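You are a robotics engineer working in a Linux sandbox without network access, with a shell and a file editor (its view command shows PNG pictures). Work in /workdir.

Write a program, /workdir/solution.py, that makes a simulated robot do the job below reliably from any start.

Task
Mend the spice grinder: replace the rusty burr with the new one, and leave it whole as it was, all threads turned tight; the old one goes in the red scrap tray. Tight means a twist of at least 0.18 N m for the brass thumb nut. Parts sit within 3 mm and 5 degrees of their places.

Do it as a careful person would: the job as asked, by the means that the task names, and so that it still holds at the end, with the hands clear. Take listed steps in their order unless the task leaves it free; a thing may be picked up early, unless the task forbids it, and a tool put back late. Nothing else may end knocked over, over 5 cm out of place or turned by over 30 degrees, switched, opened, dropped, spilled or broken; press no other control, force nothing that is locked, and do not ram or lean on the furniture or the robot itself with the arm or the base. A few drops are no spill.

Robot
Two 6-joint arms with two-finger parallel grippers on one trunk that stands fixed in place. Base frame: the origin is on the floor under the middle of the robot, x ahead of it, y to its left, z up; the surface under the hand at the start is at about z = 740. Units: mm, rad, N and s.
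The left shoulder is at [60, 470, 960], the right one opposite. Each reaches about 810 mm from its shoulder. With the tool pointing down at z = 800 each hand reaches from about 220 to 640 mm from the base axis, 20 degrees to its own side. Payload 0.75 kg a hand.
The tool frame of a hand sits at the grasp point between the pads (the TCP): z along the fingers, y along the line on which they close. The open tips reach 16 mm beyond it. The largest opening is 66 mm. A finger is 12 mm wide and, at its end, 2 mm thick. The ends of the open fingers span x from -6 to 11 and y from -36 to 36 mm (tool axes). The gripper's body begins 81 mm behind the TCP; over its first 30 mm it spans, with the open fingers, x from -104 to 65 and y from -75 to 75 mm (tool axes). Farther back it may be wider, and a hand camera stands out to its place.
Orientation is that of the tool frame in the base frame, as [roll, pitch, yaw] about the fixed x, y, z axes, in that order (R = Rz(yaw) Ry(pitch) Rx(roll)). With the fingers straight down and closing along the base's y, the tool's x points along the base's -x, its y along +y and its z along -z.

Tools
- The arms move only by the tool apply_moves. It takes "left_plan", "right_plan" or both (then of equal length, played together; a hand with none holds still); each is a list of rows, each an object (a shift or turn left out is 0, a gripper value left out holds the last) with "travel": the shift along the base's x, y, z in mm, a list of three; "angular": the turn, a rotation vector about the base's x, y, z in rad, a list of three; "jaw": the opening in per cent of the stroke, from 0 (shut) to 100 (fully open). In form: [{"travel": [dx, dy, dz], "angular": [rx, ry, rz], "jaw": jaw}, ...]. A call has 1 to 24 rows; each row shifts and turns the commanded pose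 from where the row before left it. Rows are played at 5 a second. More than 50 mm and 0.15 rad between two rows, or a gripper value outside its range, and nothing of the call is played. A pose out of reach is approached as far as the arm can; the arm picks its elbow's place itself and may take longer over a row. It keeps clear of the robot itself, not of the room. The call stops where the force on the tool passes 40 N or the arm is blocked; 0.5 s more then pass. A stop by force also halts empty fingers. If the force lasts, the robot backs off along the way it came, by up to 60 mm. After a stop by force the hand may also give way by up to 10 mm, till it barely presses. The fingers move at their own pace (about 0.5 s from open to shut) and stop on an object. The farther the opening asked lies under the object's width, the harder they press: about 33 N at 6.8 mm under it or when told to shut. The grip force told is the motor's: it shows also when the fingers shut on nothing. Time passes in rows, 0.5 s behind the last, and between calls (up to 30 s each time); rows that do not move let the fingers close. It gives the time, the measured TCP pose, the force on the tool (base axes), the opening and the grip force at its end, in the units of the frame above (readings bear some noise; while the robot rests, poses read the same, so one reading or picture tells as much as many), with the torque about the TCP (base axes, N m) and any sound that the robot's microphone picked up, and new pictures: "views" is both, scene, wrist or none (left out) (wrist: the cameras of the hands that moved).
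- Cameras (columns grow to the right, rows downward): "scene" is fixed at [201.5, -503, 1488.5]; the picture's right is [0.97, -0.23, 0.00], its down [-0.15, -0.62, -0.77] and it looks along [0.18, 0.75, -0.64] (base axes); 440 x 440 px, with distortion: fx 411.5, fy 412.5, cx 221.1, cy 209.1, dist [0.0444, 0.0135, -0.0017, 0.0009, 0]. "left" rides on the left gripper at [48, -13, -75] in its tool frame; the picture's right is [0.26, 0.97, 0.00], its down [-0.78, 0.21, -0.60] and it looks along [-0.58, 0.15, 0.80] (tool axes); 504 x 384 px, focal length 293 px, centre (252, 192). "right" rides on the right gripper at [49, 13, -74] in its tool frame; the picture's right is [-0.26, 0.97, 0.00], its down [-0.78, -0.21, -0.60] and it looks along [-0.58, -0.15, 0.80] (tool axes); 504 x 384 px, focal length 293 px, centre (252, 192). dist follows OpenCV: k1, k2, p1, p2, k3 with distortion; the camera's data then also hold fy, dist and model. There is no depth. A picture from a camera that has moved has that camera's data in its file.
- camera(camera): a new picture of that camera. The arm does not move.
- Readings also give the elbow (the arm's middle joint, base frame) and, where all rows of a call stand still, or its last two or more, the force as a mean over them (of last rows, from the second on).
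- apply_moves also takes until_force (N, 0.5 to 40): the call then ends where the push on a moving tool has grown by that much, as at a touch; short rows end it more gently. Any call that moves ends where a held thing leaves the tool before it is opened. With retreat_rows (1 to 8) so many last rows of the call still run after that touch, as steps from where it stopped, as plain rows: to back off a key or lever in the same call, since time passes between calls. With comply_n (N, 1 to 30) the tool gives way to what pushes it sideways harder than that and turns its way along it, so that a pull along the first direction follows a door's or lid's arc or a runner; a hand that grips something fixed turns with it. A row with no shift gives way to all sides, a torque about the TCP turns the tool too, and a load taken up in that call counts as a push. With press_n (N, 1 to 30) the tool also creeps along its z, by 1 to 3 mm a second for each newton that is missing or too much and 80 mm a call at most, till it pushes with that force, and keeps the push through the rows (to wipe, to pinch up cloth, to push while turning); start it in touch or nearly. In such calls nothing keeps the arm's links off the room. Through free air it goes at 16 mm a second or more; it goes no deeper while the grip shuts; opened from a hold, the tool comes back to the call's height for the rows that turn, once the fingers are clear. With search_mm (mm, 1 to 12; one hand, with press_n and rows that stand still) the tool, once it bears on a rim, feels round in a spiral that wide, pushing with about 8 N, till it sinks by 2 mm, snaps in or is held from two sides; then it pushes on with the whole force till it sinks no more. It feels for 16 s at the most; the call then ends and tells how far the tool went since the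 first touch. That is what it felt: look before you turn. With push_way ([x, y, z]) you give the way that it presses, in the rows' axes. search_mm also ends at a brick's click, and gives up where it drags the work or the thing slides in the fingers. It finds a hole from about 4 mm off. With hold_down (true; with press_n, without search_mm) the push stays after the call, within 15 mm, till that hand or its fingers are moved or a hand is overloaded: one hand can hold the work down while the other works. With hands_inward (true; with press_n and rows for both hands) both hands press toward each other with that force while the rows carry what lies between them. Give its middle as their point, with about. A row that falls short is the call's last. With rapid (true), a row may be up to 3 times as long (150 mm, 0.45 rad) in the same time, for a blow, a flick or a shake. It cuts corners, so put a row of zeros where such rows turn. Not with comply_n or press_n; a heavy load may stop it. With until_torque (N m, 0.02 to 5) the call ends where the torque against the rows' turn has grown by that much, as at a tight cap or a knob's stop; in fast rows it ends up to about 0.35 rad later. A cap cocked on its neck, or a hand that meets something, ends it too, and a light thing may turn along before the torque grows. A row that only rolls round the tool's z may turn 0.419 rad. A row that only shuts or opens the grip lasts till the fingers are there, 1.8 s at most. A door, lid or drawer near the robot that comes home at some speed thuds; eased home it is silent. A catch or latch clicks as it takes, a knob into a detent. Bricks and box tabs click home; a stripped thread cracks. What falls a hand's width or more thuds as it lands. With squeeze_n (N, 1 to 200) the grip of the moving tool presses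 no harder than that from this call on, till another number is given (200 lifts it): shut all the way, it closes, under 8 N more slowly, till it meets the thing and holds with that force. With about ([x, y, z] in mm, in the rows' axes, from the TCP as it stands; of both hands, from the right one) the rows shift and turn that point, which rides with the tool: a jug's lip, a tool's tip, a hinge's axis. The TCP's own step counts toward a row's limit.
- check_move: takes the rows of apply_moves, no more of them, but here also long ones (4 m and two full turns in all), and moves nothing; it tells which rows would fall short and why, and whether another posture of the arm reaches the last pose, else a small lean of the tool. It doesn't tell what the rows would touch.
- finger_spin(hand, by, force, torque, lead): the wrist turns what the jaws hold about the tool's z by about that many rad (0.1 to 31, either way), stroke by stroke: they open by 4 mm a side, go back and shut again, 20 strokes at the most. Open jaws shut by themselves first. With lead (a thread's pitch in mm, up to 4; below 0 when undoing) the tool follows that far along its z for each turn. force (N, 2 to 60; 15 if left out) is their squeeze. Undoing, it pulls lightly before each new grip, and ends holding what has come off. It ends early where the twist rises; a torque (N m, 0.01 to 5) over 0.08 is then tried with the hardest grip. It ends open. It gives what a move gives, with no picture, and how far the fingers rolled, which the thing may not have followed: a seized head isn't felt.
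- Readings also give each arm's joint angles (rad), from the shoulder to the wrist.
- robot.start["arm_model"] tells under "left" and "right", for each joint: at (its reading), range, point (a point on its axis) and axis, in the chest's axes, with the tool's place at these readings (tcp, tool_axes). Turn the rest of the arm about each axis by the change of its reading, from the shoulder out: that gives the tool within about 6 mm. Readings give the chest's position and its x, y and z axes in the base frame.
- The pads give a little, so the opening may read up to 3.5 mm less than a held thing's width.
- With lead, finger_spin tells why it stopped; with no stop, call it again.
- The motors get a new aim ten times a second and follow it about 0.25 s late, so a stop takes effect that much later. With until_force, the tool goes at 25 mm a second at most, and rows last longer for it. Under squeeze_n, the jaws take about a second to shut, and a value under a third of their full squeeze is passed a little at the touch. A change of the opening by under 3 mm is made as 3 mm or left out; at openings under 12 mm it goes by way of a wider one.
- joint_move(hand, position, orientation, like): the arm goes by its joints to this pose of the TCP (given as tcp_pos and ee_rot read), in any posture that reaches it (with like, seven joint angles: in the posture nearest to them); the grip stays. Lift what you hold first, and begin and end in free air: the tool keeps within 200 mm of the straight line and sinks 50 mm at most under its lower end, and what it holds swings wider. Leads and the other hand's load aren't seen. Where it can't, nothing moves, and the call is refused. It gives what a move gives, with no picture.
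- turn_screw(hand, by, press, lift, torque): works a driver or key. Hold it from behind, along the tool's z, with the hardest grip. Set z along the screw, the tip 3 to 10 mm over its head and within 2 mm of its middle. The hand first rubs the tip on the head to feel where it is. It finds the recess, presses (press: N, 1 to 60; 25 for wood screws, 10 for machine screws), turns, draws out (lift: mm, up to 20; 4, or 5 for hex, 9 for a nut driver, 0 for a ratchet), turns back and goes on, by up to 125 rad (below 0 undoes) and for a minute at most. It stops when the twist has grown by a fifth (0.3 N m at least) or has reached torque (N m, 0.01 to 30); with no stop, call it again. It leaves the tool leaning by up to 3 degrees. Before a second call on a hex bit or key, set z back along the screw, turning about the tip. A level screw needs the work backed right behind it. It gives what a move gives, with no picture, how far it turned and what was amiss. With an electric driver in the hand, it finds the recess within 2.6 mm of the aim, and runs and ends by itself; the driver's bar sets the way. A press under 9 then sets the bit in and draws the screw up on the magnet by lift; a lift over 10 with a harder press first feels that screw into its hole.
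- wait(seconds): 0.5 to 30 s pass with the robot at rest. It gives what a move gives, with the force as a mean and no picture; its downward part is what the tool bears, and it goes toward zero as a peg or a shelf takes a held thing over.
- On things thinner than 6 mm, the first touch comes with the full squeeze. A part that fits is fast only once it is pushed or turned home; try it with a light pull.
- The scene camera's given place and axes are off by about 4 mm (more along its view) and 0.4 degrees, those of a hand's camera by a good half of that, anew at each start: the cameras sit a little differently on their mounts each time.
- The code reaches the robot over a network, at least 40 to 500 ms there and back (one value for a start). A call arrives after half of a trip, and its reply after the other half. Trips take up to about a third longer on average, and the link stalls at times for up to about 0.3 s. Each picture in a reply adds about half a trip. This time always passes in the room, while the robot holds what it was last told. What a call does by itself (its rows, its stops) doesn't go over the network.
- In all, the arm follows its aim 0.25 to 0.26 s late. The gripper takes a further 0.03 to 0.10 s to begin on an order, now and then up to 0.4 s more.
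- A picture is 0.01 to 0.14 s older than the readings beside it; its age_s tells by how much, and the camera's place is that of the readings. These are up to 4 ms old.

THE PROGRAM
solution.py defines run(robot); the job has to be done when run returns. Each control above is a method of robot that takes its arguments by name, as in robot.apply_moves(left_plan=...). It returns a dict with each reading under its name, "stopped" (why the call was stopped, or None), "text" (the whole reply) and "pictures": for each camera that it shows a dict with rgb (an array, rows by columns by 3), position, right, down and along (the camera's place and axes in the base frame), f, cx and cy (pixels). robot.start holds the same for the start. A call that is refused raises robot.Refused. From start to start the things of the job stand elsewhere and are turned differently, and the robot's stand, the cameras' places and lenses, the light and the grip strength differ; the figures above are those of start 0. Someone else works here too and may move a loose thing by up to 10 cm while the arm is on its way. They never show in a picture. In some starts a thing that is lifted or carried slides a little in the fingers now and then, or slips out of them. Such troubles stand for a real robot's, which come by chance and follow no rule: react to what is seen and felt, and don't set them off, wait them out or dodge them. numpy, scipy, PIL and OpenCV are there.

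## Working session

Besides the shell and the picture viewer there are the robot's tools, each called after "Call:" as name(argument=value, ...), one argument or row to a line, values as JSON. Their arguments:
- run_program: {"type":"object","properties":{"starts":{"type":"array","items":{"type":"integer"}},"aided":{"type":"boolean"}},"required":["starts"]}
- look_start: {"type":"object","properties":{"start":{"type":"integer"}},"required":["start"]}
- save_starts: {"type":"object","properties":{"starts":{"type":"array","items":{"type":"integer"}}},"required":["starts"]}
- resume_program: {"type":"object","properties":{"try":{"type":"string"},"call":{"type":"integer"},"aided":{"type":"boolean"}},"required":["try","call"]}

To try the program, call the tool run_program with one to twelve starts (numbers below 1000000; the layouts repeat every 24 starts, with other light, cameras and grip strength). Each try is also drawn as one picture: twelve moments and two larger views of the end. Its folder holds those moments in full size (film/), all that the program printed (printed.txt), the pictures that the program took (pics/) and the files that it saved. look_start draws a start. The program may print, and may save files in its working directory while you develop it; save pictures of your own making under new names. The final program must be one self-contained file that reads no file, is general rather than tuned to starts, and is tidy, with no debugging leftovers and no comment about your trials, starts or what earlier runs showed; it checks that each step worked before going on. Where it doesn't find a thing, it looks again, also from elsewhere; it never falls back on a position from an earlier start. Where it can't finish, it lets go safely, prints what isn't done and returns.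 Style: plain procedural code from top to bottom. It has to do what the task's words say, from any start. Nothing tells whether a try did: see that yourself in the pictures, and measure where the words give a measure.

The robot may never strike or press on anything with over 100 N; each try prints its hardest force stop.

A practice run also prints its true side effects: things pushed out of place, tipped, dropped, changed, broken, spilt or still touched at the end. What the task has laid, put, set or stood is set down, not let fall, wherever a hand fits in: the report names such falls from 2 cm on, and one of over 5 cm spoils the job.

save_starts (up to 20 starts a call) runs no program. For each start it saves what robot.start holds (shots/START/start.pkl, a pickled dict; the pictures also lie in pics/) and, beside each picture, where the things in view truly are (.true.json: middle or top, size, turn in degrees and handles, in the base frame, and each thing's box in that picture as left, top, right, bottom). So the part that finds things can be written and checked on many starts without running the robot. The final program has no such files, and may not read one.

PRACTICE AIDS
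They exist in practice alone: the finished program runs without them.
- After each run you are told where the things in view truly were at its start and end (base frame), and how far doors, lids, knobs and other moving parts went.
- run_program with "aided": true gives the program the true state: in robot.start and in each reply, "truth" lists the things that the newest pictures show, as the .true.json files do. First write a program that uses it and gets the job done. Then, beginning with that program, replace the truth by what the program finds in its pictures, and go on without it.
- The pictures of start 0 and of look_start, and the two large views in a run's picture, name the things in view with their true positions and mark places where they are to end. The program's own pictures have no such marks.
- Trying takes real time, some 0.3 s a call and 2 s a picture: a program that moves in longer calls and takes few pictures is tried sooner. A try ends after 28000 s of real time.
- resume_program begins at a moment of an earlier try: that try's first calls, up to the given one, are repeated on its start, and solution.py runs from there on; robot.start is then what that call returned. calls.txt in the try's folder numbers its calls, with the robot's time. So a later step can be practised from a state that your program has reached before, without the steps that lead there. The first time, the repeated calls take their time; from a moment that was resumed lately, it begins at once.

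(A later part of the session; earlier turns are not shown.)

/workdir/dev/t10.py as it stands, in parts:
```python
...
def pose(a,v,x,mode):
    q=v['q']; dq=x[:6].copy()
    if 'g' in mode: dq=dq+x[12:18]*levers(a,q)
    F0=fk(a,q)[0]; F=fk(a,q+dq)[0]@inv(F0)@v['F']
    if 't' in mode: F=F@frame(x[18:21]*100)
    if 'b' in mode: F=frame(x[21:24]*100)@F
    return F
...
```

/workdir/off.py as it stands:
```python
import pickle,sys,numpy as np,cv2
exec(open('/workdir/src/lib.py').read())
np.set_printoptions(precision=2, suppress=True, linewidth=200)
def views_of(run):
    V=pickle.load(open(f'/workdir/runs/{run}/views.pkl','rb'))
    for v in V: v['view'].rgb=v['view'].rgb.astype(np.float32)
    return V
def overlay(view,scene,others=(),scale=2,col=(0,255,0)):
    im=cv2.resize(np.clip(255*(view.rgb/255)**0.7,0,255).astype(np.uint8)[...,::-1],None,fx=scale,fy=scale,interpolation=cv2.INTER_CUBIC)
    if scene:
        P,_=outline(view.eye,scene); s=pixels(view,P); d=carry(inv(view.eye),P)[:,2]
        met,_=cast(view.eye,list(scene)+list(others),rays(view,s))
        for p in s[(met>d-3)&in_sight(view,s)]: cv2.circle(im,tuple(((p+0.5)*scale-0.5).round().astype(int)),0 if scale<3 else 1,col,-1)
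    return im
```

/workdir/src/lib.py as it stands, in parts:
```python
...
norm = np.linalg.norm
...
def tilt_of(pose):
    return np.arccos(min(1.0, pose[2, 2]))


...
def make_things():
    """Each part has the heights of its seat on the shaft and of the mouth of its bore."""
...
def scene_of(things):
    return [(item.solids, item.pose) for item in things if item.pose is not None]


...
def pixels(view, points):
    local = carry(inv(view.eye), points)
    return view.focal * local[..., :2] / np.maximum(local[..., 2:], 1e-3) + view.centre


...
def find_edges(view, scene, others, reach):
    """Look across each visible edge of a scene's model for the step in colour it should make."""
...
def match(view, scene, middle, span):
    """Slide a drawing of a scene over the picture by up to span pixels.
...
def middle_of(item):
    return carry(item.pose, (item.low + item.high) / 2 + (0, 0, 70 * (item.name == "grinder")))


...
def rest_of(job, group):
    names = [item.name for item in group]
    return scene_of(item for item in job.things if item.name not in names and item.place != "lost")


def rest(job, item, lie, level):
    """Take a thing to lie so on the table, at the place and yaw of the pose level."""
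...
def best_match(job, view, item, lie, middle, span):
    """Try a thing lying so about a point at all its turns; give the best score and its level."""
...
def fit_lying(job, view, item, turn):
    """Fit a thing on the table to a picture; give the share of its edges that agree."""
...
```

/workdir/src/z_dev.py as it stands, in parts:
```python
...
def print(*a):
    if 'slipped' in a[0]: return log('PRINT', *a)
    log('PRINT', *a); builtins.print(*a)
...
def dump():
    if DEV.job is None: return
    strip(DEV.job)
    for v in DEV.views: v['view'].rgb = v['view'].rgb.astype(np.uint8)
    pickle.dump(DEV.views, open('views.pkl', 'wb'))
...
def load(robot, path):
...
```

```bash
cd /workdir/src; cat h_shaft.py i_job.py x2.py xfull.py xdrop.py z_dev.py
```

```text
# ---------------------------------------------------------------- work on the shaft

def height_of(part):
    return part.pose[2, 3] - TABLE


def on_shaft(job, height, yaw):
    """An upright pose on the shaft's axis."""
    return upright(carry(job.base.pose, (0, 0, height)), yaw)


def draw_off(job, arm):
    """Lift the held part straight up and off the shaft."""
    part = arm.held
    yaw = yaw_of(part.pose)
    for height in (STUD_TOP - part.bore + 4, STUD_TOP + 20):
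        for _ in range(6):
            if height_of(part) > height - 4:
                break
            move(arm, on_shaft(job, height, yaw) @ inv(arm.grip), step=5, until_force=14)
        else:
            lower(arm, on_shaft(job, part.seat, yaw))
            let_go(arm, "lost")
            raise Trouble(f"the {part.name} sticks on the shaft")


def feel_round(arm, radius):
    """Lead the part round in a widening spiral while it bears lightly on the shaft."""
    rows = np.arange(22)
    radii = radius * np.minimum(1, 0.3 + rows / 22)
    shifts = ring(radii, min(0, arm.force[2] - 4) * 1.5, rows * np.pi / 4)
    play(arm, [frame(shift) @ arm.aim for shift in shifts] + [arm.aim] * 2)


def slide_on(job, arm, turn):
    """Thread the held part onto the shaft and push it home; tell whether it went."""
    part = arm.held
    travel(job, arm, on_shaft(job, STUD_TOP + 30, yaw_of(job.base.pose) + turn) @ inv(arm.grip))
    entry = STUD_TOP - part.bore + 8
    for height in (STUD_TOP + 15, entry):
        if not locate(job, steady_look(arm), job.base) and height > entry:
            search(job, job.base)
            return False
        yaw = yaw_of(job.base.pose) + turn
        settle(arm, on_shaft(job, height, yaw) @ inv(arm.grip), 0.8, 7)
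    home = on_shaft(job, NUT_FREE if part is job.nut else part.seat, yaw)
    for radius in (5, 7, 9, 11):
        above = lower(arm, home)
        if above < 2.5:
            return True
        feel_round(arm, radius)
    if lower(arm, home) < 8:        # the part may hang lower in the fingers than it did
        return True
    draw_off(job, arm)
    return False


def read_shaft(job, view, part):
    """Measure how high and how turned a part sits on the shaft; tell whether it is seen there."""
    turn = yaw_of(part.pose) - yaw_of(job.base.pose)
    part.place, part.lie = "grinder", part.lies[0]
    part.pose = on_shaft(job, part.seat, yaw_of(part.pose))
    locate(job, view, job.base)
    tries = []
    for height in {part.seat, part.seat + 6, part.seat + 11, max(part.seat, SHOULDER - part.bore)}:
        pose = on_shaft(job, height, yaw_of(job.base.pose) + turn)
        motion, share = fit(view, [(part.solids, pose)], rest_of(job, [part]), pose,
                            (0.5, 0.5, 2, 0.01, 0.1 if part is job.crank else 0.01, 0.1))
        tries.append((share, motion @ pose))
    share, pose = max(tries, key=lambda one: one[0])
    part.pose = on_shaft(job, pose[2, 3] - TABLE, yaw_of(pose))
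    if share < 0.3:
        part.place = "lost"
    return share >= 0.3


def roll(arm, angle, pace=0.41, **options):
    """Turn the tool about its own axis; angles above zero screw in."""
    turns = np.linspace(0, angle, int(abs(angle) / pace) + 2)[1:]
    play(arm, [arm.aim @ frame(turn=(0, 0, turn)) for turn in turns], **options)


def regrip_nut(job, arm, wrist, height):
    """Open, swing the wrist to an angle, centre the fingers on the nut and close again."""
    def grasp():
        place = carry(job.nut.pose, job.nut.lie.handle)
        return pointing_down(place, yaw_of(tool(arm)) + np.pi) @ frame(-np.array(job.nut.lie.pad))

    if arm.held:
        let_go(arm, "grinder")
    job.nut.pose = raised(job.base.pose, height)
    for _ in range(3):
        if tool(arm)[2, 3] < grasp()[2, 3] - 2:     # the fingertips have to pass over the crank
            move(arm, raised(grasp(), 2), step=4)
    roll(arm, arm.angles[5] - wrist)
    locate(job, steady_look(arm), job.base)
    settle(arm, grasp(), 1.3)
    close_on(arm, job.nut)


def unscrew(job, arm):
    """Turn the nut till it can be lifted."""
    height = height_of(job.nut)
    for _ in range(15):
        regrip_nut(job, arm, -SWING / 2, height)
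        roll(arm, -SWING)
        height = min(height + PITCH * SWING / (2 * np.pi), NUT_FREE)
        if height > NUT_FREE - 1.2:
            before = tool(arm)
            move(arm, raised(before, 7), step=2)
            if tool(arm)[2, 3] > before[2, 3] + 3.5:
                return
            move(arm, raised(before, -2), step=2)
    let_go(arm, "grinder")
    raise Trouble("the thumb nut does not come off")


def feels_tight(arm):
    """Turn on in small steps; tell whether the twist has reached its mark twice running."""
    twists = [0]
    for _ in range(6):
        roll(arm, 0.05)
        twists.append(arm.moment[2])
        if min(twists[-2:]) > TWIST:
            return True
    return False


def tighten(job, arm):
    """Run the nut down its thread till it is tight."""
    height, tight = NUT_FREE, False
    for _ in range(16):
        regrip_nut(job, arm, SWING / 2, height)
        roll(arm, SWING, 0.41 if height > job.nut.seat + 2 else 0.17, until_torque=0.2)
        height = max(height - PITCH * (SWING / 2 - arm.angles[5]) / (2 * np.pi), job.nut.seat)
        tight = (arm.stopped or arm.moment[2] > 0.2) and feels_tight(arm)
        if tight:
            break
    let_go(arm, "grinder")
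    if not tight or height > job.nut.seat + 2.5:
        raise Trouble("the thumb nut does not run down tight")


def check_seat(job, arm, part, height, turn):
    """Lift the hand and see that a part sits at this height and turn."""
    move(arm, raised(tool(arm), 45), step=12)
    seen = read_shaft(job, steady_look(arm), part)
    move(arm, raised(tool(arm), max(0, TABLE + STUD_TOP + 40 - tool(arm)[2, 3])), step=15)
    seat = on_shaft(job, height, yaw_of(job.base.pose) + turn)
    error = gap(seat, part.pose)
    if not seen or error[2] > (6 if part is job.crank else 4.5) or (part is not job.nut and abs(error[5]) > 0.065):
        raise Trouble(f"the {part.name} does not sit right")
    part.pose = seat


def mount(job, arm):
    """Put the held part in its seat, if it is held fit for that, and see that it sits right."""
    part = arm.held
    cost, seat = best_place(job, arm, part, arm.grip, "grinder")
    if cost > 6:
        return
    turn = yaw_of(seat) - yaw_of(job.base.pose)
    if not slide_on(job, arm, turn):
        return
    let_go(arm, "grinder")
    if part is job.nut:
        check_seat(job, arm, part, NUT_FREE, turn)
        tighten(job, reach_for(job, part, "table"))
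    check_seat(job, arm, part, part.seat, turn)


# ---------------------------------------------------------------- the job

def find_lost(job, part):
    """Look for a part that is not where it should be: on the shaft if it was over it."""
    if norm(part.pose[:2, 3] - job.base.pose[:2, 3]) < 20 and tilt_of(part.pose) < 0.5:
        view = look_at(job, job.main, middle_of(job.base), 130)
        if view and read_shaft(job, view, part):
            return
    search(job, part)
    part.place = "table"


def take(job, part, where):
    """Grip a part and lift it clear."""
    arm = reach_for(job, part, where)
    mounted = part.place == "grinder"
    if mounted and part is job.nut:
        unscrew(job, arm)
    else:
        close_on(arm, part)
    if mounted:
        draw_off(job, arm)
    else:
        move(arm, raised(tool(arm), 30), step=10)


def put(job, arm, where):
    """Put the held part where it belongs, or else on the table to be taken anew."""
    if where == "tray":
        put_in_tray(job, arm)
    if where == "grinder":
        mount(job, arm)
    if arm.held:
        taker = nearest_arm(job, job.tray.pose[:3, 3]) if where == "tray" else job.main
        set_down(job, arm, parking_place(job, arm, taker), "table")


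def back_off(job):
    """Raise the hands that are down among the things."""
    for arm in job.arms:
        if not arm.held and arm.width < 30:
            set_jaw(arm, 40)
        height = tool(arm)[2, 3]
        if height < TABLE + 250:
            move(arm, raised(tool(arm), min(110, TABLE + 260 - height)), step=15)


def deliver(job, part, where):
    """Bring a part to the table, the tray or the grinder, starting over after a mishap."""
    for _ in range(12):
        try:
            if part.place == "lost":
                find_lost(job, part)
            if part.place == where == "table":
                return
            if part.place != "hand":
                take(job, part, where)
            put(job, next(arm for arm in job.arms if arm.held), where)
            if part.place == where:
                return
        except Trouble as trouble:
            print(f"{trouble}; trying again")
            back_off(job)
    raise DeadEnd(f"the {part.name} could not be brought to the {where}")


_find_lost = find_lost
def find_lost(job, part):
    snapshot(job, 'lost ' + part.name); log('   LOST at', part.pose[:3, 3] - job.base.pose[:3, 3])
    _find_lost(job, part)
    snapshot(job, 'found ' + part.name)
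    t = [t for n, t in DEV.truth.items() if part.name in n and 'centre' in t][0]
    builtins.print('found', DEV.calls, part.name, part.place, middle_of(part), round(np.degrees(tilt_of(part.pose))), t['centre'], t['tilt'])
STEPS = (('nut', 'table'), ('crank', 'table'), ('hopper', 'table'), ('old', 'tray'), ('new', 'grinder'), ('hopper', 'grinder'), ('crank', 'grinder'), ('nut', 'grinder'))
def steps(job, first=0, last=8):
    for name, where in STEPS[first:last]:
        part = getattr(job, name); deliver(job, part, where); snapshot(job, 'done ' + part.name)
def body(robot):
    job = fresh(robot); get_bearings(job); snapshot(job, 'bearings')
    steps(job); use(job, None)
def run(robot): dev_run(robot, body)
def body(robot):
    job = fresh(robot); get_bearings(job); snapshot(job, 'bearings')
    rng = np.random.default_rng(int(job.base.pose[0, 3] * 100)); DEV.armed = False
    def hook(n, k):
        import sys
        names = []; f = sys._getframe()
        while f: names.append(f.f_code.co_name); f = f.f_back
        arm = [a for a in job.arms if a.held and a.name + '_plan' in k]
        if not (DEV.armed and n == 'apply_moves' and arm and 'travel' in names): return False
        rows = k[arm[0].name + '_plan']
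        if len(rows) < 8: return False
        i = int(rng.integers(2, len(rows) - 3)); rows[i]['jaw'] = 100 * (arm[0].width + 10) / 66; rows[i + 2]['jaw'] = 0; del rows[i + 3:]
        DEV.armed = False
        return True
    DEV.hook = hook
    for name, where in STEPS:
        part = getattr(job, name); DEV.armed = True
        try: deliver(job, part, where)
        except DeadEnd as e:
            t = [t for n, t in DEV.truth.items() if part.name in n and 'centre' in t][0]
            builtins.print('DEAD', DEV.calls, e, np.array(t['centre']) - job.base.pose[:3, 3], t['tilt']); snapshot(job, 'dead')
            if where == 'grinder' or part.place != 'lost': break
        snapshot(job, 'done ' + part.name)
    use(job, None)
def run(robot): dev_run(robot, body)
# ================= dev harness
import pickle, time, traceback, os, builtins
np.set_printoptions(precision=1, suppress=True, linewidth=200)
DEV = SimpleNamespace(calls=0, job=None, views=[], t0=time.time(), truth={}, t=0, quiet=False, n='', log=None, hook=None)
def log(*a):
    if DEV.log is None: DEV.log = open('log.txt', 'w')
    builtins.print(*a, file=DEV.log, flush=True)
def print(*a):
    if 'slipped' in a[0]: return log('PRINT', *a)
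    log('PRINT', *a); builtins.print(*a)
class Rec:
    def __init__(s, r): s.r = r; s.start = r.start; s.Refused = r.Refused
    def __getattr__(s, n):
        def f(**k):
            dropped = DEV.hook(n, k) if DEV.hook else False
            r = getattr(s.r, n)(**k)
            if dropped: r = dict(r); r['stopped'] = 'the held thing left the tool (practice drop)'
            DEV.calls += 1; DEV.last = r; DEV.kw = k; DEV.t = r.get('t', DEV.t); DEV.n = n
            for t in r.get('truth', []): DEV.truth[t['name']] = t
            if r.get('stopped'): log('   STOP', DEV.calls, r['stopped'])
            for l in r['text'].split('\n'):
                if not any(l.startswith(p) for p in ('left_', 'right_', 't:', 'chest', 'truth', 'left joints allow', 'right joints allow')) and n != 'camera' and l.strip() and l != r.get('stopped'): log('   TEXT', DEV.calls, l[:300])
            return r
        return f
_take = take_readings
def take_readings(arm, reply):
    _take(arm, reply)
    if DEV.job is not None and 'joint_move' in DEV.n: note(arm)
_play = play
def play(arm, aims, *a, **k):
    _play(arm, aims, *a, **k); note(arm)
def note(arm):
    if DEV.job is not None and not DEV.quiet:
        import sys
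        T = tool(arm); s = ''
        f = sys._getframe(1); names = []
        while f and len(names) < 3:
            if f.f_code.co_name not in ('play', 'move', 'f', 'take_readings'): names.append(f.f_code.co_name)
            f = f.f_back
        if arm.held and DEV.job.base.pose is not None:
            P = inv(DEV.job.base.pose) @ arm.held.pose
            if norm(P[:2, 3]) < 30: s = f'rel {P[:3, 3]} {np.degrees([-P[1, 2], P[0, 2], yaw_of(P)])}'
        log(f'{DEV.calls:4d} {DEV.t:6.1f} {arm.name[0]} {"/".join(names[:2])} {T[:3, 3]} q5 {arm.angles[5]:.2f} w {arm.width} F {arm.force} M {(arm.moment*100).round().astype(int)} sl {(lag_of(arm)*1000).round().astype(int) if hasattr(arm, "aim") else 0}', s)
_view_of = view_of
def view_of(arm, picture):
    v = _view_of(arm, picture); v.call = DEV.calls
    j = DEV.job
    DEV.views.append(dict(view=v, call=DEV.calls, fits=[], truth=dict(DEV.truth), things={t.name: (None if t.pose is None else t.pose.copy(), t.place) for t in j.things}, offsets=arm.offsets.copy(), mount=arm.mount.copy(), eye=v.eye.copy()))
    if arm.held:
        for n, t in DEV.truth.items():
            if 'centre' in t and arm.held.name.split()[-1] in n and (arm.held.name in n or 'burr' not in n):
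                h = arm.held; c = carry(h.pose, (h.low + h.high) / 2)
                b = DEV.truth.get('spice grinder base'); off = np.r_[np.array(b['centre'][:2]) - j.base.pose[:2, 3], 0]
                DEV.err = np.array(t['centre']) - c - off; DEV.views[-1]['err'] = DEV.err; DEV.views[-1]['grip'] = arm.grip.copy(); DEV.views[-1]['held'] = h.name
                log('       T', n, DEV.err, 'tool', DEV.err @ tool(arm)[:3, :3], f"yaw {(t['yaw'] - np.degrees(yaw_of(h.pose)) + 180) % 360 - 180:.1f} tilt {t['tilt']} vs {np.degrees(tilt_of(h.pose)):.1f}")
    return v
_fit = fit
def fit(view, scene, others, pivot, spread, *a, **k):
    m, share = _fit(view, scene, others, pivot, spread, *a, **k)
    name = [t.name for t in DEV.job.things if t.solids is scene[0][0]]
    d = inv(pivot) @ m @ pivot
    log(f'       fit {view.call} {name} share {share:.2f} moved {d[:3, 3]} {np.degrees(gap(np.eye(4), d)[3:])}')
    for v in DEV.views:
        if v['view'] is view: v['fits'].append(dict(scene=scene, others=others, motion=m, share=share, eye=view.eye.copy(), pivot=pivot, spread=spread, name=name))
    return m, share
def strip(job):
    rs = [a.robot for a in job.arms]
    for a in job.arms: a.robot = None
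    return rs
def snapshot(job, name):
    rs = strip(job); pickle.dump(job, open(f'state_{DEV.calls}.pkl', 'wb'))
    for a, r in zip(job.arms, rs): a.robot = r
    log(f'== {name}: call {DEV.calls} t {DEV.t} real {time.time()-DEV.t0:.0f} cpu {time.process_time():.0f}')
    for t in job.things:
        if t.pose is not None: log('      S', t.name, t.place, t.pose[:3, 3], f'yaw {np.degrees(yaw_of(t.pose)):.1f} tilt {np.degrees(tilt_of(t.pose)):.1f}')
    for a in job.arms: log('      S', a.name, np.degrees(a.offsets), a.mount[:3], np.degrees(a.mount[3:]))
    truth('')
def truth(*names):
    for n, t in DEV.truth.items():
        if 'centre' in t and any(k in n for k in names): log('       TT', n, t['centre'], t['yaw'], t['tilt'], t['foot_top_z'])
def dump():
    if DEV.job is None: return
    strip(DEV.job)
    for v in DEV.views: v['view'].rgb = v['view'].rgb.astype(np.uint8)
    pickle.dump(DEV.views, open('views.pkl', 'wb'))
def fresh(robot):
    job = make_things(); job.arms = [make_arm(robot, n) for n in ('left', 'right')]; DEV.job = job
    return job
def load(robot, path):
    job = pickle.load(open(path, 'rb')); DEV.calls = int(path.split('_')[-1][:-4]); new = make_things()
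    for a, b in zip(job.things, new.things):
        vars(a).update({k: v for k, v in vars(b).items() if k not in ('pose', 'place')})
    for k, v in vars(new).items():
        if k not in vars(job): setattr(job, k, v)
    for a in job.arms: a.robot = robot
    job.base.lie.folds = 4
    for t in job.things:
        if t.lies and t.pose is not None: t.lie = min(t.lies, key=lambda l: norm(l.pose[2, :3] - t.pose[2, :3]))
    DEV.job = job
    return job
def dev_run(robot, body):
    try: body(Rec(robot))
    except Exception as e:
        log(traceback.format_exc()); builtins.print('EXC', DEV.calls, repr(e))
        if DEV.job is not None: snapshot(DEV.job, 'exception')
    dump()
```

```bash
cd /workdir; cat extract2.py; cat ov.py; cat crop.py; cat lg.sh; cat final.py; ls runs | tail -30; ls dev
```

```text
exec(open('/workdir/off.py').read())
import glob,os
out=[]
for d in sorted(glob.glob(f'/workdir/runs/{sys.argv[1]}_*')):
    V=pickle.load(open(d+'/views.pkl','rb')); run=os.path.basename(d); seen={}
    for v in V:
        small=[f for f in v['fits'] if f['name']!=['grinder'] and f['name']!=['scrap tray']]
        if not small or v['things'][small[0]['name'][0]][1] in('grinder','tray'): continue
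        n=small[0]['name'][0]; key=(n,tuple((v['things'][n][0][:2,3]//25).astype(int)))
        seen[key]=seen.get(key,0)+1
        if seen[key]>3: continue
        v['run']=run; v['view'].arm=None; v['name']=n; v['fits']=None
        out.append(v)
    del V
pickle.dump(out,open(f'/workdir/dev/lies_{sys.argv[1]}.pkl','wb')); print(len(out))
exec(open('/workdir/off.py').read())
# ov.py run scale cols call[:fit] ...
V={v['call']:v for v in views_of(sys.argv[1])}; sc=float(sys.argv[2]); cols=int(sys.argv[3]); ims=[]
for a in sys.argv[4:]:
    v=V[int(a)]; view=v['view']; view.eye=v['eye']
    im=overlay(view,[],scale=sc); last={}
    for f in v['fits']: last[tuple(f['name'])]=f
    for k,f in enumerate(last.values()):
        view.eye=f['eye']; sc_=moved(f['scene'],f['motion'])
        P,_=outline(view.eye,sc_); s=pixels(view,P); d=carry(inv(view.eye),P)[:,2]
        met,_=cast(view.eye,list(sc_)+list(f['others']),rays(view,s))
        for p in s[(met>d-3)&in_sight(view,s)]: cv2.circle(im,tuple(((p+0.5)*sc-0.5).round().astype(int)),0,[(0,255,0),(255,255,0),(255,0,255)][k%3],-1)
        cv2.putText(im,f"{f['name']} {f['share']:.2f}",(3,30+14*k),0,0.45,(255,255,0))
    cv2.putText(im,a,(3,14),0,0.5,(255,255,0)); ims.append(im)
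while len(ims)%cols: ims.append(ims[0]*0)
cv2.imwrite('/tmp/ov.png',np.vstack([np.hstack(ims[i:i+cols]) for i in range(0,len(ims),cols)]))
exec(open('/workdir/off.py').read())
# crop.py half scale cols draw run:call:attr ... crops round the believed pose of a thing after the view's last fit of it
half=int(sys.argv[1]); sc=float(sys.argv[2]); cols=int(sys.argv[3]); draw=int(sys.argv[4]); ims=[]; job=make_things(); last=None
for a in sys.argv[5:]:
    run,call,name=a.split(':')
    if run!=last: V={v['call']:v for v in views_of(run)}; last=run
    v=V[int(call)]; view=v['view']; view.eye=v['eye']; t=getattr(job,name); t.pose=v['things'][t.name][0]
    for f in v['fits']:
        if f['name']==[t.name]: t.pose=f['motion']@f['scene'][0][1]
    im=overlay(view,[(t.solids,t.pose)] if draw else [],scale=sc)
    c=(pixels(view,middle_of(t))*sc).astype(int); h=int(half*sc)
    im=np.pad(im,((2*h,2*h),(2*h,2*h),(0,0)))[c[1]+h:c[1]+3*h,c[0]+h:c[0]+3*h].copy()
    cv2.putText(im,a[4:],(3,12),0,0.4,(255,255,0)); ims.append(im)
while len(ims)%cols: ims.append(ims[0]*0)
cv2.imwrite('/tmp/ov.png',np.vstack([np.hstack(ims[i:i+cols]) for i in range(0,len(ims),cols)]))
#!/bin/bash
# lg.sh run from to : compact log
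awk -v a=$2 -v b=$3 '{ if ($1 ~ /^[0-9]+$/) c=$1; if (c>=a && c<=b) print }' runs/$1/log.txt | grep -v -E "^ +(S|TT) " | sed -E 's/\[ +/[/g; s/ +\]/]/g; s/ +/ /g; s/\. / /g; s/\.\]/]/g; s/^ //' | sed -E "s/ sl \[[^]]*\]//" | cut -c1-${4:-200}
import sys,glob,re,numpy as np,ast
for d in sorted(glob.glob(f'/workdir/runs/{sys.argv[1]}_*'),key=lambda s:int(s.split('start')[-1])):
    first={};last={};head=''
    for l in open(d+'/log.txt'):
        if l.startswith('=='): head=l.strip()
        m=re.match(r'\s+TT (.*?) (\[.*?\]) (\S+) (\S+) (\[.*\])',l)
        if m:
            v=(np.array(ast.literal_eval(m[2])),float(m[3]),float(m[4]),ast.literal_eval(m[5])); first.setdefault(m[1],v); last[m[1]]=v
    def g(D,k): return [v for n,v in D.items() if k in n][0]
    try:
        b0,b1=g(first,'base'),g(last,'base'); s=f"base {np.linalg.norm(b1[0]-b0[0]):.0f}/{b1[1]-b0[1]:.0f}"
        for k0,k1,fold in (('rusty','new',90),('hopper','hopper',360),('crank','crank',360),('nut','nut',1)):
            a,b=g(first,k0),g(last,k1); e=(b[0]-b1[0])-(a[0]-b0[0]); y=((b[1]-b1[1])-(a[1]-b0[1])+fold/2)%fold-fold/2
            s+=f" | {k1} {e[0]:.0f},{e[1]:.0f},{e[2]:.0f} y{y:.0f} t{b[2]:.0f}"
        s+=f" | old {np.linalg.norm((g(last,'rusty')[0]-g(last,'tray')[0])[:2]):.0f} t{g(last,'rusty')[2]:.0f}"
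    except IndexError: s='?'
    print(d.split('_')[-1],s,'|',head[3:40])
019_start0
019_start1
019_start10
019_start3
020_start10
021_start0
021_start1
021_start10
021_start11
021_start2
021_start3
021_start4
021_start5
021_start6
021_start7
021_start8
021_start9
022_start5
023_start12
023_start13
023_start14
023_start15
023_start16
023_start17
023_start18
023_start19
023_start20
023_start21
023_start22
023_start23
V.pkl
V2.pkl
V3.pkl
build.sh
cal.pkl
cal2.pkl
ctl.py
geo.py
kin.py
lies_023.pkl
m0.py
m1.py
small_021.pkl
state.pkl
t1.py
t10.py
t11.py
t12.py
t2.py
t3.py
t4.py
t5.py
t6.py
t7.py
t8.py
t9.py
x1.py
x2.py
x3.py
x4.py
x5.py
x6.py
```

```bash
cd /workdir; cat off.py; python3 - <<'E'
exec(open('/workdir/off.py').read())
D=pickle.load(open('dev/lies_023.pkl','rb'))
v=D[0]; print(v.keys()); print(v['truth'].keys()); print(v['truth']['spice grinder base'])
from collections import Counter
print(Counter(v['name'] for v in D))
E
```

```text
import pickle,sys,numpy as np,cv2
exec(open('/workdir/src/lib.py').read())
np.set_printoptions(precision=2, suppress=True, linewidth=200)
def views_of(run):
    V=pickle.load(open(f'/workdir/runs/{run}/views.pkl','rb'))
    for v in V: v['view'].rgb=v['view'].rgb.astype(np.float32)
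    return V
def overlay(view,scene,others=(),scale=2,col=(0,255,0)):
    im=cv2.resize(np.clip(255*(view.rgb/255)**0.7,0,255).astype(np.uint8)[...,::-1],None,fx=scale,fy=scale,interpolation=cv2.INTER_CUBIC)
    if scene:
        P,_=outline(view.eye,scene); s=pixels(view,P); d=carry(inv(view.eye),P)[:,2]
        met,_=cast(view.eye,list(scene)+list(others),rays(view,s))
        for p in s[(met>d-3)&in_sight(view,s)]: cv2.circle(im,tuple(((p+0.5)*scale-0.5).round().astype(int)),0 if scale<3 else 1,col,-1)
    return im
dict_keys(['view', 'call', 'fits', 'truth', 'things', 'offsets', 'mount', 'eye', 'run', 'name'])
dict_keys(['spice grinder base', 'new burr', 'copper hopper', 'grinder crank', 'brass thumb nut', 'rusty burr', 'scrap', 'red scrap tray', 'leaflet'])
{'name': 'spice grinder base', 'centre': [448.0, 149.0, 838.0], 'size': [140.0, 140.0, 196.0], 'yaw': -90.0, 'tilt': 0, 'foot_top_z': [740.0, 936.0]}
Counter({'thumb nut': 58, 'hopper': 50, 'rusty burr': 48, 'crank': 38, 'new burr': 32})
```

```bash
cd /workdir; cat > /tmp/e1.py <<'E'
exec(open('/workdir/off.py').read())
D=pickle.load(open('/workdir/dev/lies_023.pkl','rb'))
rows=[]
for i,v in enumerate(D):
    job=make_things(); job.main=1
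    view=v['view']; view.rgb=view.rgb.astype(np.float32); view.eye=v['eye']
    for t in job.things:
        t.pose,t.place=v['things'][t.name]
    item=[t for t in job.things if t.name==v['name']][0]
    tr=[t for n,t in v['truth'].items() if item.name in n and 'centre' in t][0]
    item.lie=min(item.lies,key=lambda l: norm(l.pose[2,:3]-item.pose[2,:3]))
    middle=middle_of(item); res=[]
    off=np.array(v['truth']['spice grinder base']['centre'][:2])-job.base.pose[:2,3]
    for lie in item.lies:
        score,level=best_match(job,view,item,lie,middle,120); rest(job,item,lie,level)
        share=fit_lying(job,view,item,0.2)
        sc=scene_of([item]); ncc=match(view,sc,middle_of(item),1)[1]
        e=find_edges(view,sc,rest_of(job,[item]),3)
        err=norm(middle_of(item)[:2]+off-tr['centre'][:2])
        res.append(dict(lie=round(np.degrees(tilt_of(lie.pose))),score=score,share=share,ncc=ncc,n=e.sought if e else 0,err=err,pose=item.pose.copy()))
    rows.append(dict(i=i,run=v['run'],call=v['call'],name=item.name,tilt=tr['tilt'],z=tr['foot_top_z'],res=res))
pickle.dump(rows,open('/tmp/e1.pkl','wb'))
for r in rows:
    print(r['i'],r['run'][9:],r['call'],r['name'][:5],'t%d z%d'%(r['tilt'],r['z'][0]-740),' | '.join('%d: c%.2f s%.2f n%d e%d'%(x['lie'],x['ncc'],x['share'],x['n'],x['err']) for x in r['res']))
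E
time python3 /tmp/e1.py > /tmp/e1.txt; grep -E "thumb" /tmp/e1.txt
```

```text
1 12 173 thumb t77 z105 0: c0.36 s0.00 n0 e376 | 90: c0.53 s0.00 n0 e321 | 180: c0.37 s0.00 n0 e361
2 12 228 thumb t77 z105 0: c0.18 s0.00 n0 e358 | 90: c0.29 s0.00 n0 e355 | 180: c0.22 s0.00 n0 e358
9 13 188 thumb t90 z0 0: c0.56 s0.00 n0 e62 | 90: c0.70 s0.00 n0 e109 | 180: c0.44 s0.00 n0 e70
10 13 217 thumb t90 z0 0: c0.37 s0.38 n45 e168 | 90: c0.20 s0.34 n37 e226 | 180: c0.24 s0.20 n65 e165
11 13 220 thumb t90 z0 0: c0.51 s0.00 n0 e70 | 90: c0.37 s0.44 n40 e144 | 180: c0.45 s0.00 n0 e70
14 14 147 thumb t0 z190 0: c0.40 s0.20 n44 e146 | 90: c0.37 s0.00 n0 e139 | 180: c0.34 s0.18 n53 e141
15 14 172 thumb t0 z190 0: c0.32 s0.00 n0 e160 | 90: c0.37 s0.00 n0 e124 | 180: c0.35 s0.00 n0 e158
16 14 201 thumb t0 z190 0: c0.26 s0.00 n0 e131 | 90: c0.35 s0.00 n0 e134 | 180: c0.23 s0.07 n54 e126
17 14 224 thumb t0 z190 0: c0.29 s0.00 n0 e166 | 90: c0.35 s0.00 n0 e127 | 180: c0.33 s0.00 n0 e161
18 14 258 thumb t0 z0 0: c0.23 s0.62 n68 e0 | 90: c0.31 s0.00 n0 e218 | 180: c0.17 s0.48 n76 e5
26 15 209 thumb t180 z113 0: c0.46 s0.00 n0 e264 | 90: c0.70 s0.00 n0 e332 | 180: c0.53 s0.00 n0 e297
27 15 239 thumb t180 z113 0: c0.49 s0.00 n0 e143 | 90: c0.55 s0.00 n0 e211 | 180: c0.44 s0.00 n0 e148
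28 15 242 thumb t180 z113 0: c0.50 s0.00 n0 e188 | 90: c0.60 s0.00 n0 e307 | 180: c0.45 s0.00 n0 e168
29 15 245 thumb t180 z113 0: c0.58 s0.00 n0 e322 | 90: c0.60 s0.00 n0 e356 | 180: c0.58 s0.00 n0 e321
30 15 266 thumb t180 z113 0: c0.69 s0.00 n0 e537 | 90: c0.71 s0.00 n0 e558 | 180: c0.53 s0.00 n0 e411
45 16 180 thumb t90 z-5 0: c0.71 s0.00 n0 e64 | 90: c0.48 s0.27 n84 e18 | 180: c0.55 s0.00 n0 e61
46 16 209 thumb t90 z-5 0: c0.71 s0.00 n0 e65 | 90: c0.70 s0.00 n0 e43 | 180: c0.53 s0.00 n0 e68
47 16 213 thumb t90 z-5 0: c0.83 s0.00 n0 e994 | 90: c0.75 s0.00 n0 e923 | 180: c-0.01 s0.24 n37 e1006
48 16 243 thumb t90 z-5 0: c0.62 s0.00 n0 e86 | 90: c0.55 s0.26 n79 e18 | 180: c0.47 s0.00 n0 e68
49 16 247 thumb t90 z-5 0: c0.47 s0.00 n0 e667 | 90: c0.55 s0.30 n44 e710 | 180: c0.63 s0.00 n0 e768
50 16 251 thumb t90 z-5 0: c0.54 s0.00 n0 e322 | 90: c0.66 s0.00 n0 e322 | 180: c0.42 s0.00 n0 e336
51 16 272 thumb t90 z-5 0: c0.12 s0.00 n51 e79 | 90: c0.49 s0.39 n83 e18 | 180: c0.45 s0.00 n0 e86
80 17 156 thumb t0 z190 0: c0.42 s0.00 n0 e105 | 90: c0.73 s0.00 n0 e178 | 180: c0.58 s0.00 n0 e102
81 17 180 thumb t0 z190 0: c0.31 s0.00 n0 e98 | 90: c0.41 s0.00 n0 e121 | 180: c0.78 s0.00 n0 e99
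99 18 185 thumb t0 z0 0: c0.57 s0.00 n0 e63 | 90: c0.51 s0.30 n65 e24 | 180: c0.65 s0.00 n0 e89
100 18 214 thumb t0 z0 0: c0.62 s0.00 n0 e63 | 90: c0.46 s0.30 n67 e21 | 180: c0.66 s0.00 n0 e53
101 18 217 thumb t0 z0 0: c0.57 s0.00 n0 e197 | 90: c0.64 s0.00 n0 e170 | 180: c0.46 s0.00 n0 e165
102 18 221 thumb t0 z0 0: c0.74 s0.00 n0 e682 | 90: c0.67 s0.00 n0 e681 | 180: c0.63 s0.00 n0 e711
103 18 251 thumb t0 z0 0: c0.81 s0.00 n0 e78 | 90: c0.57 s0.46 n46 e99 | 180: c0.56 s0.00 n0 e77
120 19 193 thumb t108 z108 0: c0.54 s0.00 n0 e355 | 90: c0.58 s0.00 n0 e469 | 180: c0.58 s0.10 n87 e440
121 19 197 thumb t108 z108 0: c0.57 s0.00 n0 e203 | 90: c0.69 s0.00 n0 e257 | 180: c0.54 s0.00 n0 e203
122 19 200 thumb t108 z108 0: c0.66 s0.00 n0 e200 | 90: c0.57 s0.00 n0 e212 | 180: c0.62 s0.00 n0 e204
123 19 228 thumb t108 z108 0: c0.64 s0.00 n0 e599 | 90: c0.69 s0.00 n0 e620 | 180: c0.45 s0.00 n0 e553
124 19 231 thumb t108 z108 0: c0.71 s0.00 n0 e671 | 90: c0.37 s0.26 n63 e697 | 180: c0.54 s0.00 n0 e671
125 19 234 thumb t108 z108 0: c0.49 s0.17 n53 e658 | 90: c0.69 s0.00 n0 e610 | 180: c0.79 s0.00 n0 e666
126 19 256 thumb t108 z108 0: c0.61 s0.00 n0 e354 | 90: c0.52 s0.00 n0 e419 | 180: c0.59 s0.00 n0 e377
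127 19 259 thumb t108 z108 0: c0.66 s0.00 n0 e617 | 90: c0.70 s0.00 n0 e653 | 180: c0.43 s0.00 n0 e550
128 19 263 thumb t108 z108 0: c0.62 s0.00 n0 e223 | 90: c0.63 s0.00 n0 e262 | 180: c0.50 s0.00 n0 e194
144 20 176 thumb t0 z100 0: c0.45 s0.00 n0 e147 | 90: c0.54 s0.00 n0 e72 | 180: c0.68 s0.00 n0 e73
145 20 205 thumb t0 z100 0: c0.07 s0.17 n37 e338 | 90: c0.45 s0.23 n67 e282 | 180: c0.66 s0.00 n0 e321
146 20 208 thumb t0 z100 0: c0.60 s0.00 n0 e207 | 90: c0.55 s0.38 n55 e292 | 180: c0.66 s0.00 n0 e203
147 20 211 thumb t0 z100 0: c0.72 s0.00 n0 e95 | 90: c0.52 s0.32 n39 e214 | 180: c0.49 s0.00 n0 e204
148 20 240 thumb t0 z100 0: c0.49 s0.00 n0 e309 | 90: c0.51 s0.00 n0 e323 | 180: c0.45 s0.26 n76 e294
149 20 243 thumb t0 z100 0: c0.46 s0.18 n35 e214 | 90: c0.53 s0.45 n67 e291 | 180: c0.59 s0.00 n0 e209
159 21 196 thumb t75 z110 0: c0.67 s0.00 n0 e421 | 90: c0.58 s0.00 n36 e320 | 180: c0.51 s0.00 n0 e418
160 21 200 thumb t75 z110 0: c0.47 s0.00 n0 e175 | 90: c0.65 s0.00 n0 e271 | 180: c0.49 s0.00 n0 e204
161 21 204 thumb t75 z110 0: c0.74 s0.00 n0 e614 | 90: c0.65 s0.00 n0 e617 | 180: c0.56 s0.00 n0 e615
162 21 233 thumb t75 z110 0: c0.69 s0.00 n0 e668 | 90: c0.70 s0.00 n0 e652 | 180: c0.50 s0.00 n0 e669
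163 21 236 thumb t75 z110 0: c0.49 s0.00 n0 e382 | 90: c0.56 s0.00 n0 e530 | 180: c0.49 s0.00 n0 e488
164 21 239 thumb t75 z110 0: c0.75 s0.00 n0 e642 | 90: c0.75 s0.00 n0 e622 | 180: c0.57 s0.00 n0 e643
165 21 261 thumb t75 z110 0: c0.61 s0.00 n0 e279 | 90: c0.55 s0.00 n0 e344 | 180: c0.50 s0.00 n0 e278
166 21 265 thumb t75 z110 0: c0.86 s0.00 n0 e674 | 90: c0.77 s0.00 n0 e591 | 180: c0.61 s0.00 n0 e674
167 21 269 thumb t75 z110 0: c0.45 s0.00 n0 e177 | 90: c0.57 s0.00 n0 e236 | 180: c0.52 s0.00 n0 e231
204 22 177 thumb t76 z110 0: c0.60 s0.00 n0 e298 | 90: c0.67 s0.00 n0 e425 | 180: c0.53 s0.00 n0 e297
205 22 207 thumb t76 z110 0: c0.38 s0.40 n73 e344 | 90: c0.42 s0.40 n68 e349 | 180: c0.34 s0.32 n86 e341
211 23 169 thumb t44 z107 0: c0.60 s0.00 n0 e163 | 90: c0.48 s0.00 n0 e353 | 180: c0.51 s0.00 n0 e160
212 23 198 thumb t44 z107 0: c0.71 s0.00 n0 e257 | 90: c0.44 s0.32 n67 e210 | 180: c0.52 s0.00 n0 e256
213 23 202 thumb t44 z107 0: c0.70 s0.00 n0 e392 | 90: c0.53 s0.38 n42 e367 | 180: c0.54 s0.00 n0 e390
real	4m46.129s
user	4m43.488s
sys	0m0.443s
```

```bash
cd /workdir; cat > /tmp/e2.py <<'E'
exec(open('/workdir/off.py').read())
D=pickle.load(open('/workdir/dev/lies_023.pkl','rb'))
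ims=[]; half=int(sys.argv[1]); sc=float(sys.argv[2]); cols=int(sys.argv[3])
for i in map(int,sys.argv[4:]):
    v=D[i]; view=v['view']; view.rgb=view.rgb.astype(np.float32); view.eye=v['eye']
    tr=[t for n,t in v['truth'].items() if v['name'] in n and 'centre' in t][0]
    im=overlay(view,[],scale=sc)
    c=(pixels(view,np.array(tr['centre']))*sc).astype(int); h=int(half*sc)
    c=np.clip(c,0,np.array(im.shape[1::-1])-1)
    im=np.pad(im,((2*h,2*h),(2*h,2*h),(0,0)))[c[1]+h:c[1]+3*h,c[0]+h:c[0]+3*h].copy()
    cv2.putText(im,f"{i} t{tr['tilt']}",(3,12),0,0.4,(255,255,0)); ims.append(im)
while len(ims)%cols: ims.append(ims[0]*0)
cv2.imwrite('/tmp/ov.png',np.vstack([np.hstack(ims[i:i+cols]) for i in range(0,len(ims),cols)]))
E
python3 /tmp/e2.py 50 2.5 4 18 9 11 45 46 48 51 99 100 103 14 144; grep -v thumb /tmp/e1.txt | grep -E "crank|hopp"
```

```text
3 12 279 crank t0 z168 0: c0.52 s0.38 n114 e189 | 85: c0.53 s0.34 n103 e204 | 85: c0.30 s0.42 n31 e260
4 12 283 crank t0 z168 0: c0.51 s0.29 n86 e220 | 85: c0.27 s0.00 n0 e188 | 85: c0.48 s0.28 n92 e304
5 12 287 crank t0 z168 0: c0.24 s0.32 n39 e50 | 85: c0.23 s0.23 n70 e44 | 85: c0.47 s0.24 n69 e51
6 12 316 crank t0 z168 0: c0.12 s0.00 n0 e447 | 85: c0.25 s0.00 n0 e430 | 85: c-0.07 s0.60 n20 e314
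7 12 386 hoppe t0 z0 0: c0.73 s0.46 n206 e2
12 13 253 crank t0 z0 0: c0.81 s0.89 n122 e3 | 85: c0.19 s0.00 n0 e76 | 85: c0.39 s0.32 n94 e54
19 14 291 crank t82 z-4 0: c0.67 s0.37 n83 e27 | 85: c0.61 s0.57 n133 e1 | 85: c0.62 s0.30 n70 e29
20 14 323 hoppe t180 z0 0: c0.55 s0.09 n255 e23
21 14 378 hoppe t180 z0 0: c0.49 s0.06 n276 e27
31 15 301 crank t82 z-4 0: c0.64 s0.55 n106 e17 | 85: c0.68 s0.64 n149 e3 | 85: c0.61 s0.42 n116 e5
32 15 331 hoppe t70 z-29 0: c0.32 s0.00 n0 e161
33 15 360 hoppe t70 z-29 0: c0.54 s0.14 n216 e12
34 15 389 hoppe t70 z-29 0: c0.57 s0.11 n223 e11
35 15 410 hoppe t70 z-29 0: c0.59 s0.15 n234 e10
52 16 304 crank t82 z-4 0: c0.69 s0.31 n113 e16 | 85: c0.57 s0.38 n143 e3 | 85: c0.72 s0.00 n0 e104
53 16 307 crank t82 z-4 0: c0.71 s0.32 n115 e16 | 85: c0.59 s0.37 n143 e3 | 85: c0.52 s0.32 n95 e53
54 16 310 crank t82 z-4 0: c0.50 s0.00 n43 e168 | 85: c0.15 s0.00 n0 e69 | 85: c0.23 s0.00 n0 e71
55 16 339 crank t82 z-4 0: c0.72 s0.35 n128 e16 | 85: c0.66 s0.36 n150 e3 | 85: c0.59 s0.00 n0 e114
56 16 343 crank t82 z-4 0: c0.52 s0.31 n69 e524 | 85: c0.44 s0.43 n66 e532 | 85: c0.41 s0.29 n90 e344
57 16 347 crank t82 z-4 0: c0.70 s0.34 n115 e16 | 85: c0.61 s0.41 n139 e3 | 85: c0.37 s0.41 n82 e57
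58 16 376 crank t82 z-4 0: c0.72 s0.27 n110 e16 | 85: c0.58 s0.36 n145 e3 | 85: c0.52 s0.39 n101 e52
59 16 379 crank t82 z-4 0: c0.72 s0.33 n116 e16 | 85: c0.59 s0.33 n144 e3 | 85: c0.53 s0.47 n96 e52
60 16 382 crank t82 z-4 0: c0.71 s0.31 n114 e16 | 85: c0.59 s0.35 n143 e3 | 85: c0.35 s0.33 n89 e57
61 16 403 crank t82 z-4 0: c0.70 s0.32 n123 e16 | 85: c0.66 s0.37 n150 e3 | 85: c0.48 s0.29 n113 e53
62 16 406 crank t82 z-4 0: c0.71 s0.29 n114 e16 | 85: c0.67 s0.33 n151 e3 | 85: c0.34 s0.20 n57 e96
63 16 410 crank t82 z-4 0: c0.53 s0.37 n118 e1058 | 85: c0.53 s0.15 n46 e993 | 85: c0.61 s0.45 n40 e890
64 16 472 hoppe t70 z-28 0: c0.36 s0.10 n114 e69
65 16 475 hoppe t70 z-28 0: c0.36 s0.11 n166 e33
66 16 504 hoppe t70 z-28 0: c0.33 s0.11 n267 e5
67 16 507 hoppe t70 z-28 0: c0.33 s0.18 n102 e68
68 16 536 hoppe t70 z-28 0: c0.15 s0.12 n263 e1
69 16 539 hoppe t70 z-28 0: c0.41 s0.09 n222 e9
70 16 542 hoppe t70 z-28 0: c0.35 s0.10 n178 e44
71 16 563 hoppe t70 z-28 0: c0.41 s0.10 n246 e5
72 16 566 hoppe t70 z-28 0: c0.29 s0.09 n121 e33
82 17 253 crank t82 z-4 0: c0.41 s0.30 n96 e24 | 85: c0.08 s0.24 n69 e95 | 85: c0.31 s0.21 n73 e88
83 17 256 crank t82 z-4 0: c0.43 s0.20 n94 e22 | 85: c0.29 s0.48 n32 e194 | 85: c0.86 s0.00 n0 e146
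84 17 259 crank t82 z-4 0: c0.44 s0.27 n55 e257 | 85: c0.47 s0.22 n143 e266 | 85: c0.27 s0.39 n81 e384
85 17 288 crank t82 z-4 0: c0.68 s0.41 n43 e516 | 85: c0.12 s0.00 n0 e398 | 85: c0.50 s0.60 n14 e548
86 17 318 hoppe t0 z0 0: c0.75 s0.51 n232 e0
104 18 285 crank t82 z-4 0: c0.72 s0.64 n99 e20 | 85: c0.53 s0.60 n138 e7 | 85: c0.08 s0.28 n50 e92
105 18 341 hoppe t70 z-774 0: c0.39 s0.12 n252 e1012
129 19 295 crank t82 z-4 0: c0.65 s0.29 n136 e17 | 85: c0.50 s0.27 n139 e7 | 85: c0.56 s0.28 n67 e66
130 19 298 crank t82 z-4 0: c0.53 s0.30 n123 e17 | 85: c0.52 s0.29 n143 e6 | 85: c0.56 s0.43 n64 e72
131 19 301 crank t82 z-4 0: c0.42 s0.36 n21 e249 | 85: c0.40 s0.00 n0 e132 | 85: c0.37 s0.18 n43 e220
132 19 330 crank t82 z-4 0: c0.67 s0.26 n129 e14 | 85: c0.06 s0.00 n0 e100 | 85: c0.56 s0.55 n152 e1
133 19 376 hoppe t179 z-1 0: c0.50 s0.15 n220 e10
134 19 405 hoppe t179 z-1 0: c0.51 s0.00 n0 e120
135 19 434 hoppe t179 z-1 0: c0.42 s0.13 n170 e20
136 19 437 hoppe t179 z-1 0: c0.56 s0.13 n229 e18
137 19 458 hoppe t179 z-1 0: c0.47 s0.12 n202 e18
150 20 277 crank t82 z-4 0: c0.68 s0.53 n117 e11 | 85: c0.52 s0.33 n139 e4 | 85: c0.70 s0.45 n149 e6
151 20 312 hoppe t180 z0 0: c0.57 s0.14 n238 e26
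152 20 316 hoppe t180 z0 0: c0.37 s0.12 n232 e400
153 20 346 hoppe t180 z0 0: c0.54 s0.17 n222 e21
154 20 349 hoppe t180 z0 0: c0.64 s0.20 n251 e22
155 20 378 hoppe t180 z0 0: c0.56 s0.17 n255 e27
156 20 399 hoppe t180 z0 0: c0.59 s0.16 n204 e22
168 21 300 crank t82 z-4 0: c0.53 s0.00 n0 e298 | 85: c0.45 s0.25 n114 e277 | 85: c0.44 s0.21 n118 e254
169 21 329 crank t82 z-4 0: c0.58 s0.28 n80 e525 | 85: c0.39 s0.32 n111 e527 | 85: c0.63 s0.00 n0 e576
170 21 333 crank t82 z-4 0: c0.36 s0.16 n70 e580 | 85: c0.36 s0.11 n64 e593 | 85: c0.50 s0.08 n106 e626
171 21 336 crank t82 z-4 0: c0.38 s0.00 n103 e628 | 85: c-0.03 s0.00 n0 e595 | 85: c0.40 s0.00 n0 e621
172 21 365 crank t82 z-4 0: c0.51 s0.21 n121 e1088 | 85: c0.51 s0.41 n134 e1074 | 85: c0.38 s0.22 n126 e1074
173 21 368 crank t82 z-4 0: c0.50 s0.18 n123 e1091 | 85: c0.50 s0.43 n133 e1077 | 85: c0.42 s0.13 n126 e1077
174 21 372 crank t82 z-4 0: c0.63 s0.41 n120 e12 | 85: c0.60 s0.52 n141 e2 | 85: c0.60 s0.52 n57 e81
175 21 408 hoppe t0 z0 0: c0.78 s0.29 n238 e1
176 21 437 hoppe t0 z0 0: c0.79 s0.27 n240 e0
177 21 466 hoppe t0 z0 0: c0.80 s0.24 n236 e0
178 21 487 hoppe t0 z0 0: c0.79 s0.27 n245 e1
196 21 1586 hoppe t0 z0 0: c0.78 s0.30 n227 e2
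197 21 1615 hoppe t0 z0 0: c0.79 s0.27 n245 e2
198 21 1619 hoppe t0 z0 0: c0.26 s0.00 n64 e534
199 21 1653 hoppe t0 z0 0: c0.28 s0.00 n61 e536
200 21 1656 hoppe t0 z0 0: c0.35 s0.14 n233 e528
201 21 1682 hoppe t0 z0 0: c0.46 s0.06 n63 e609
202 21 1685 hoppe t0 z0 0: c0.20 s0.00 n0 e535
206 22 239 crank t82 z-4 0: c0.69 s0.45 n132 e18 | 85: c0.48 s0.20 n132 e16 | 85: c0.69 s0.50 n149 e1
207 22 272 hoppe t0 z0 0: c0.77 s0.27 n232 e1
208 22 301 hoppe t0 z0 0: c0.74 s0.40 n242 e1
214 23 236 crank t82 z-4 0: c0.72 s0.45 n95 e15 | 85: c0.65 s0.65 n126 e2 | 85: c0.23 s0.39 n43 e96
215 23 266 hoppe t176 z-3 0: c0.56 s0.16 n254 e21
216 23 269 hoppe t176 z-3 0: c0.32 s0.21 n198 e541
217 23 272 hoppe t176 z-3 0: c0.46 s0.18 n234 e417
218 23 301 hoppe t176 z-3 0: c0.57 s0.15 n260 e20
219 23 304 hoppe t176 z-3 0: c0.50 s0.13 n150 e38
220 23 333 hoppe t176 z-3 0: c0.56 s0.14 n259 e21
221 23 336 hoppe t176 z-3 0: c0.23 s0.24 n173 e539
222 23 357 hoppe t176 z-3 0: c0.54 s0.14 n273 e20
```

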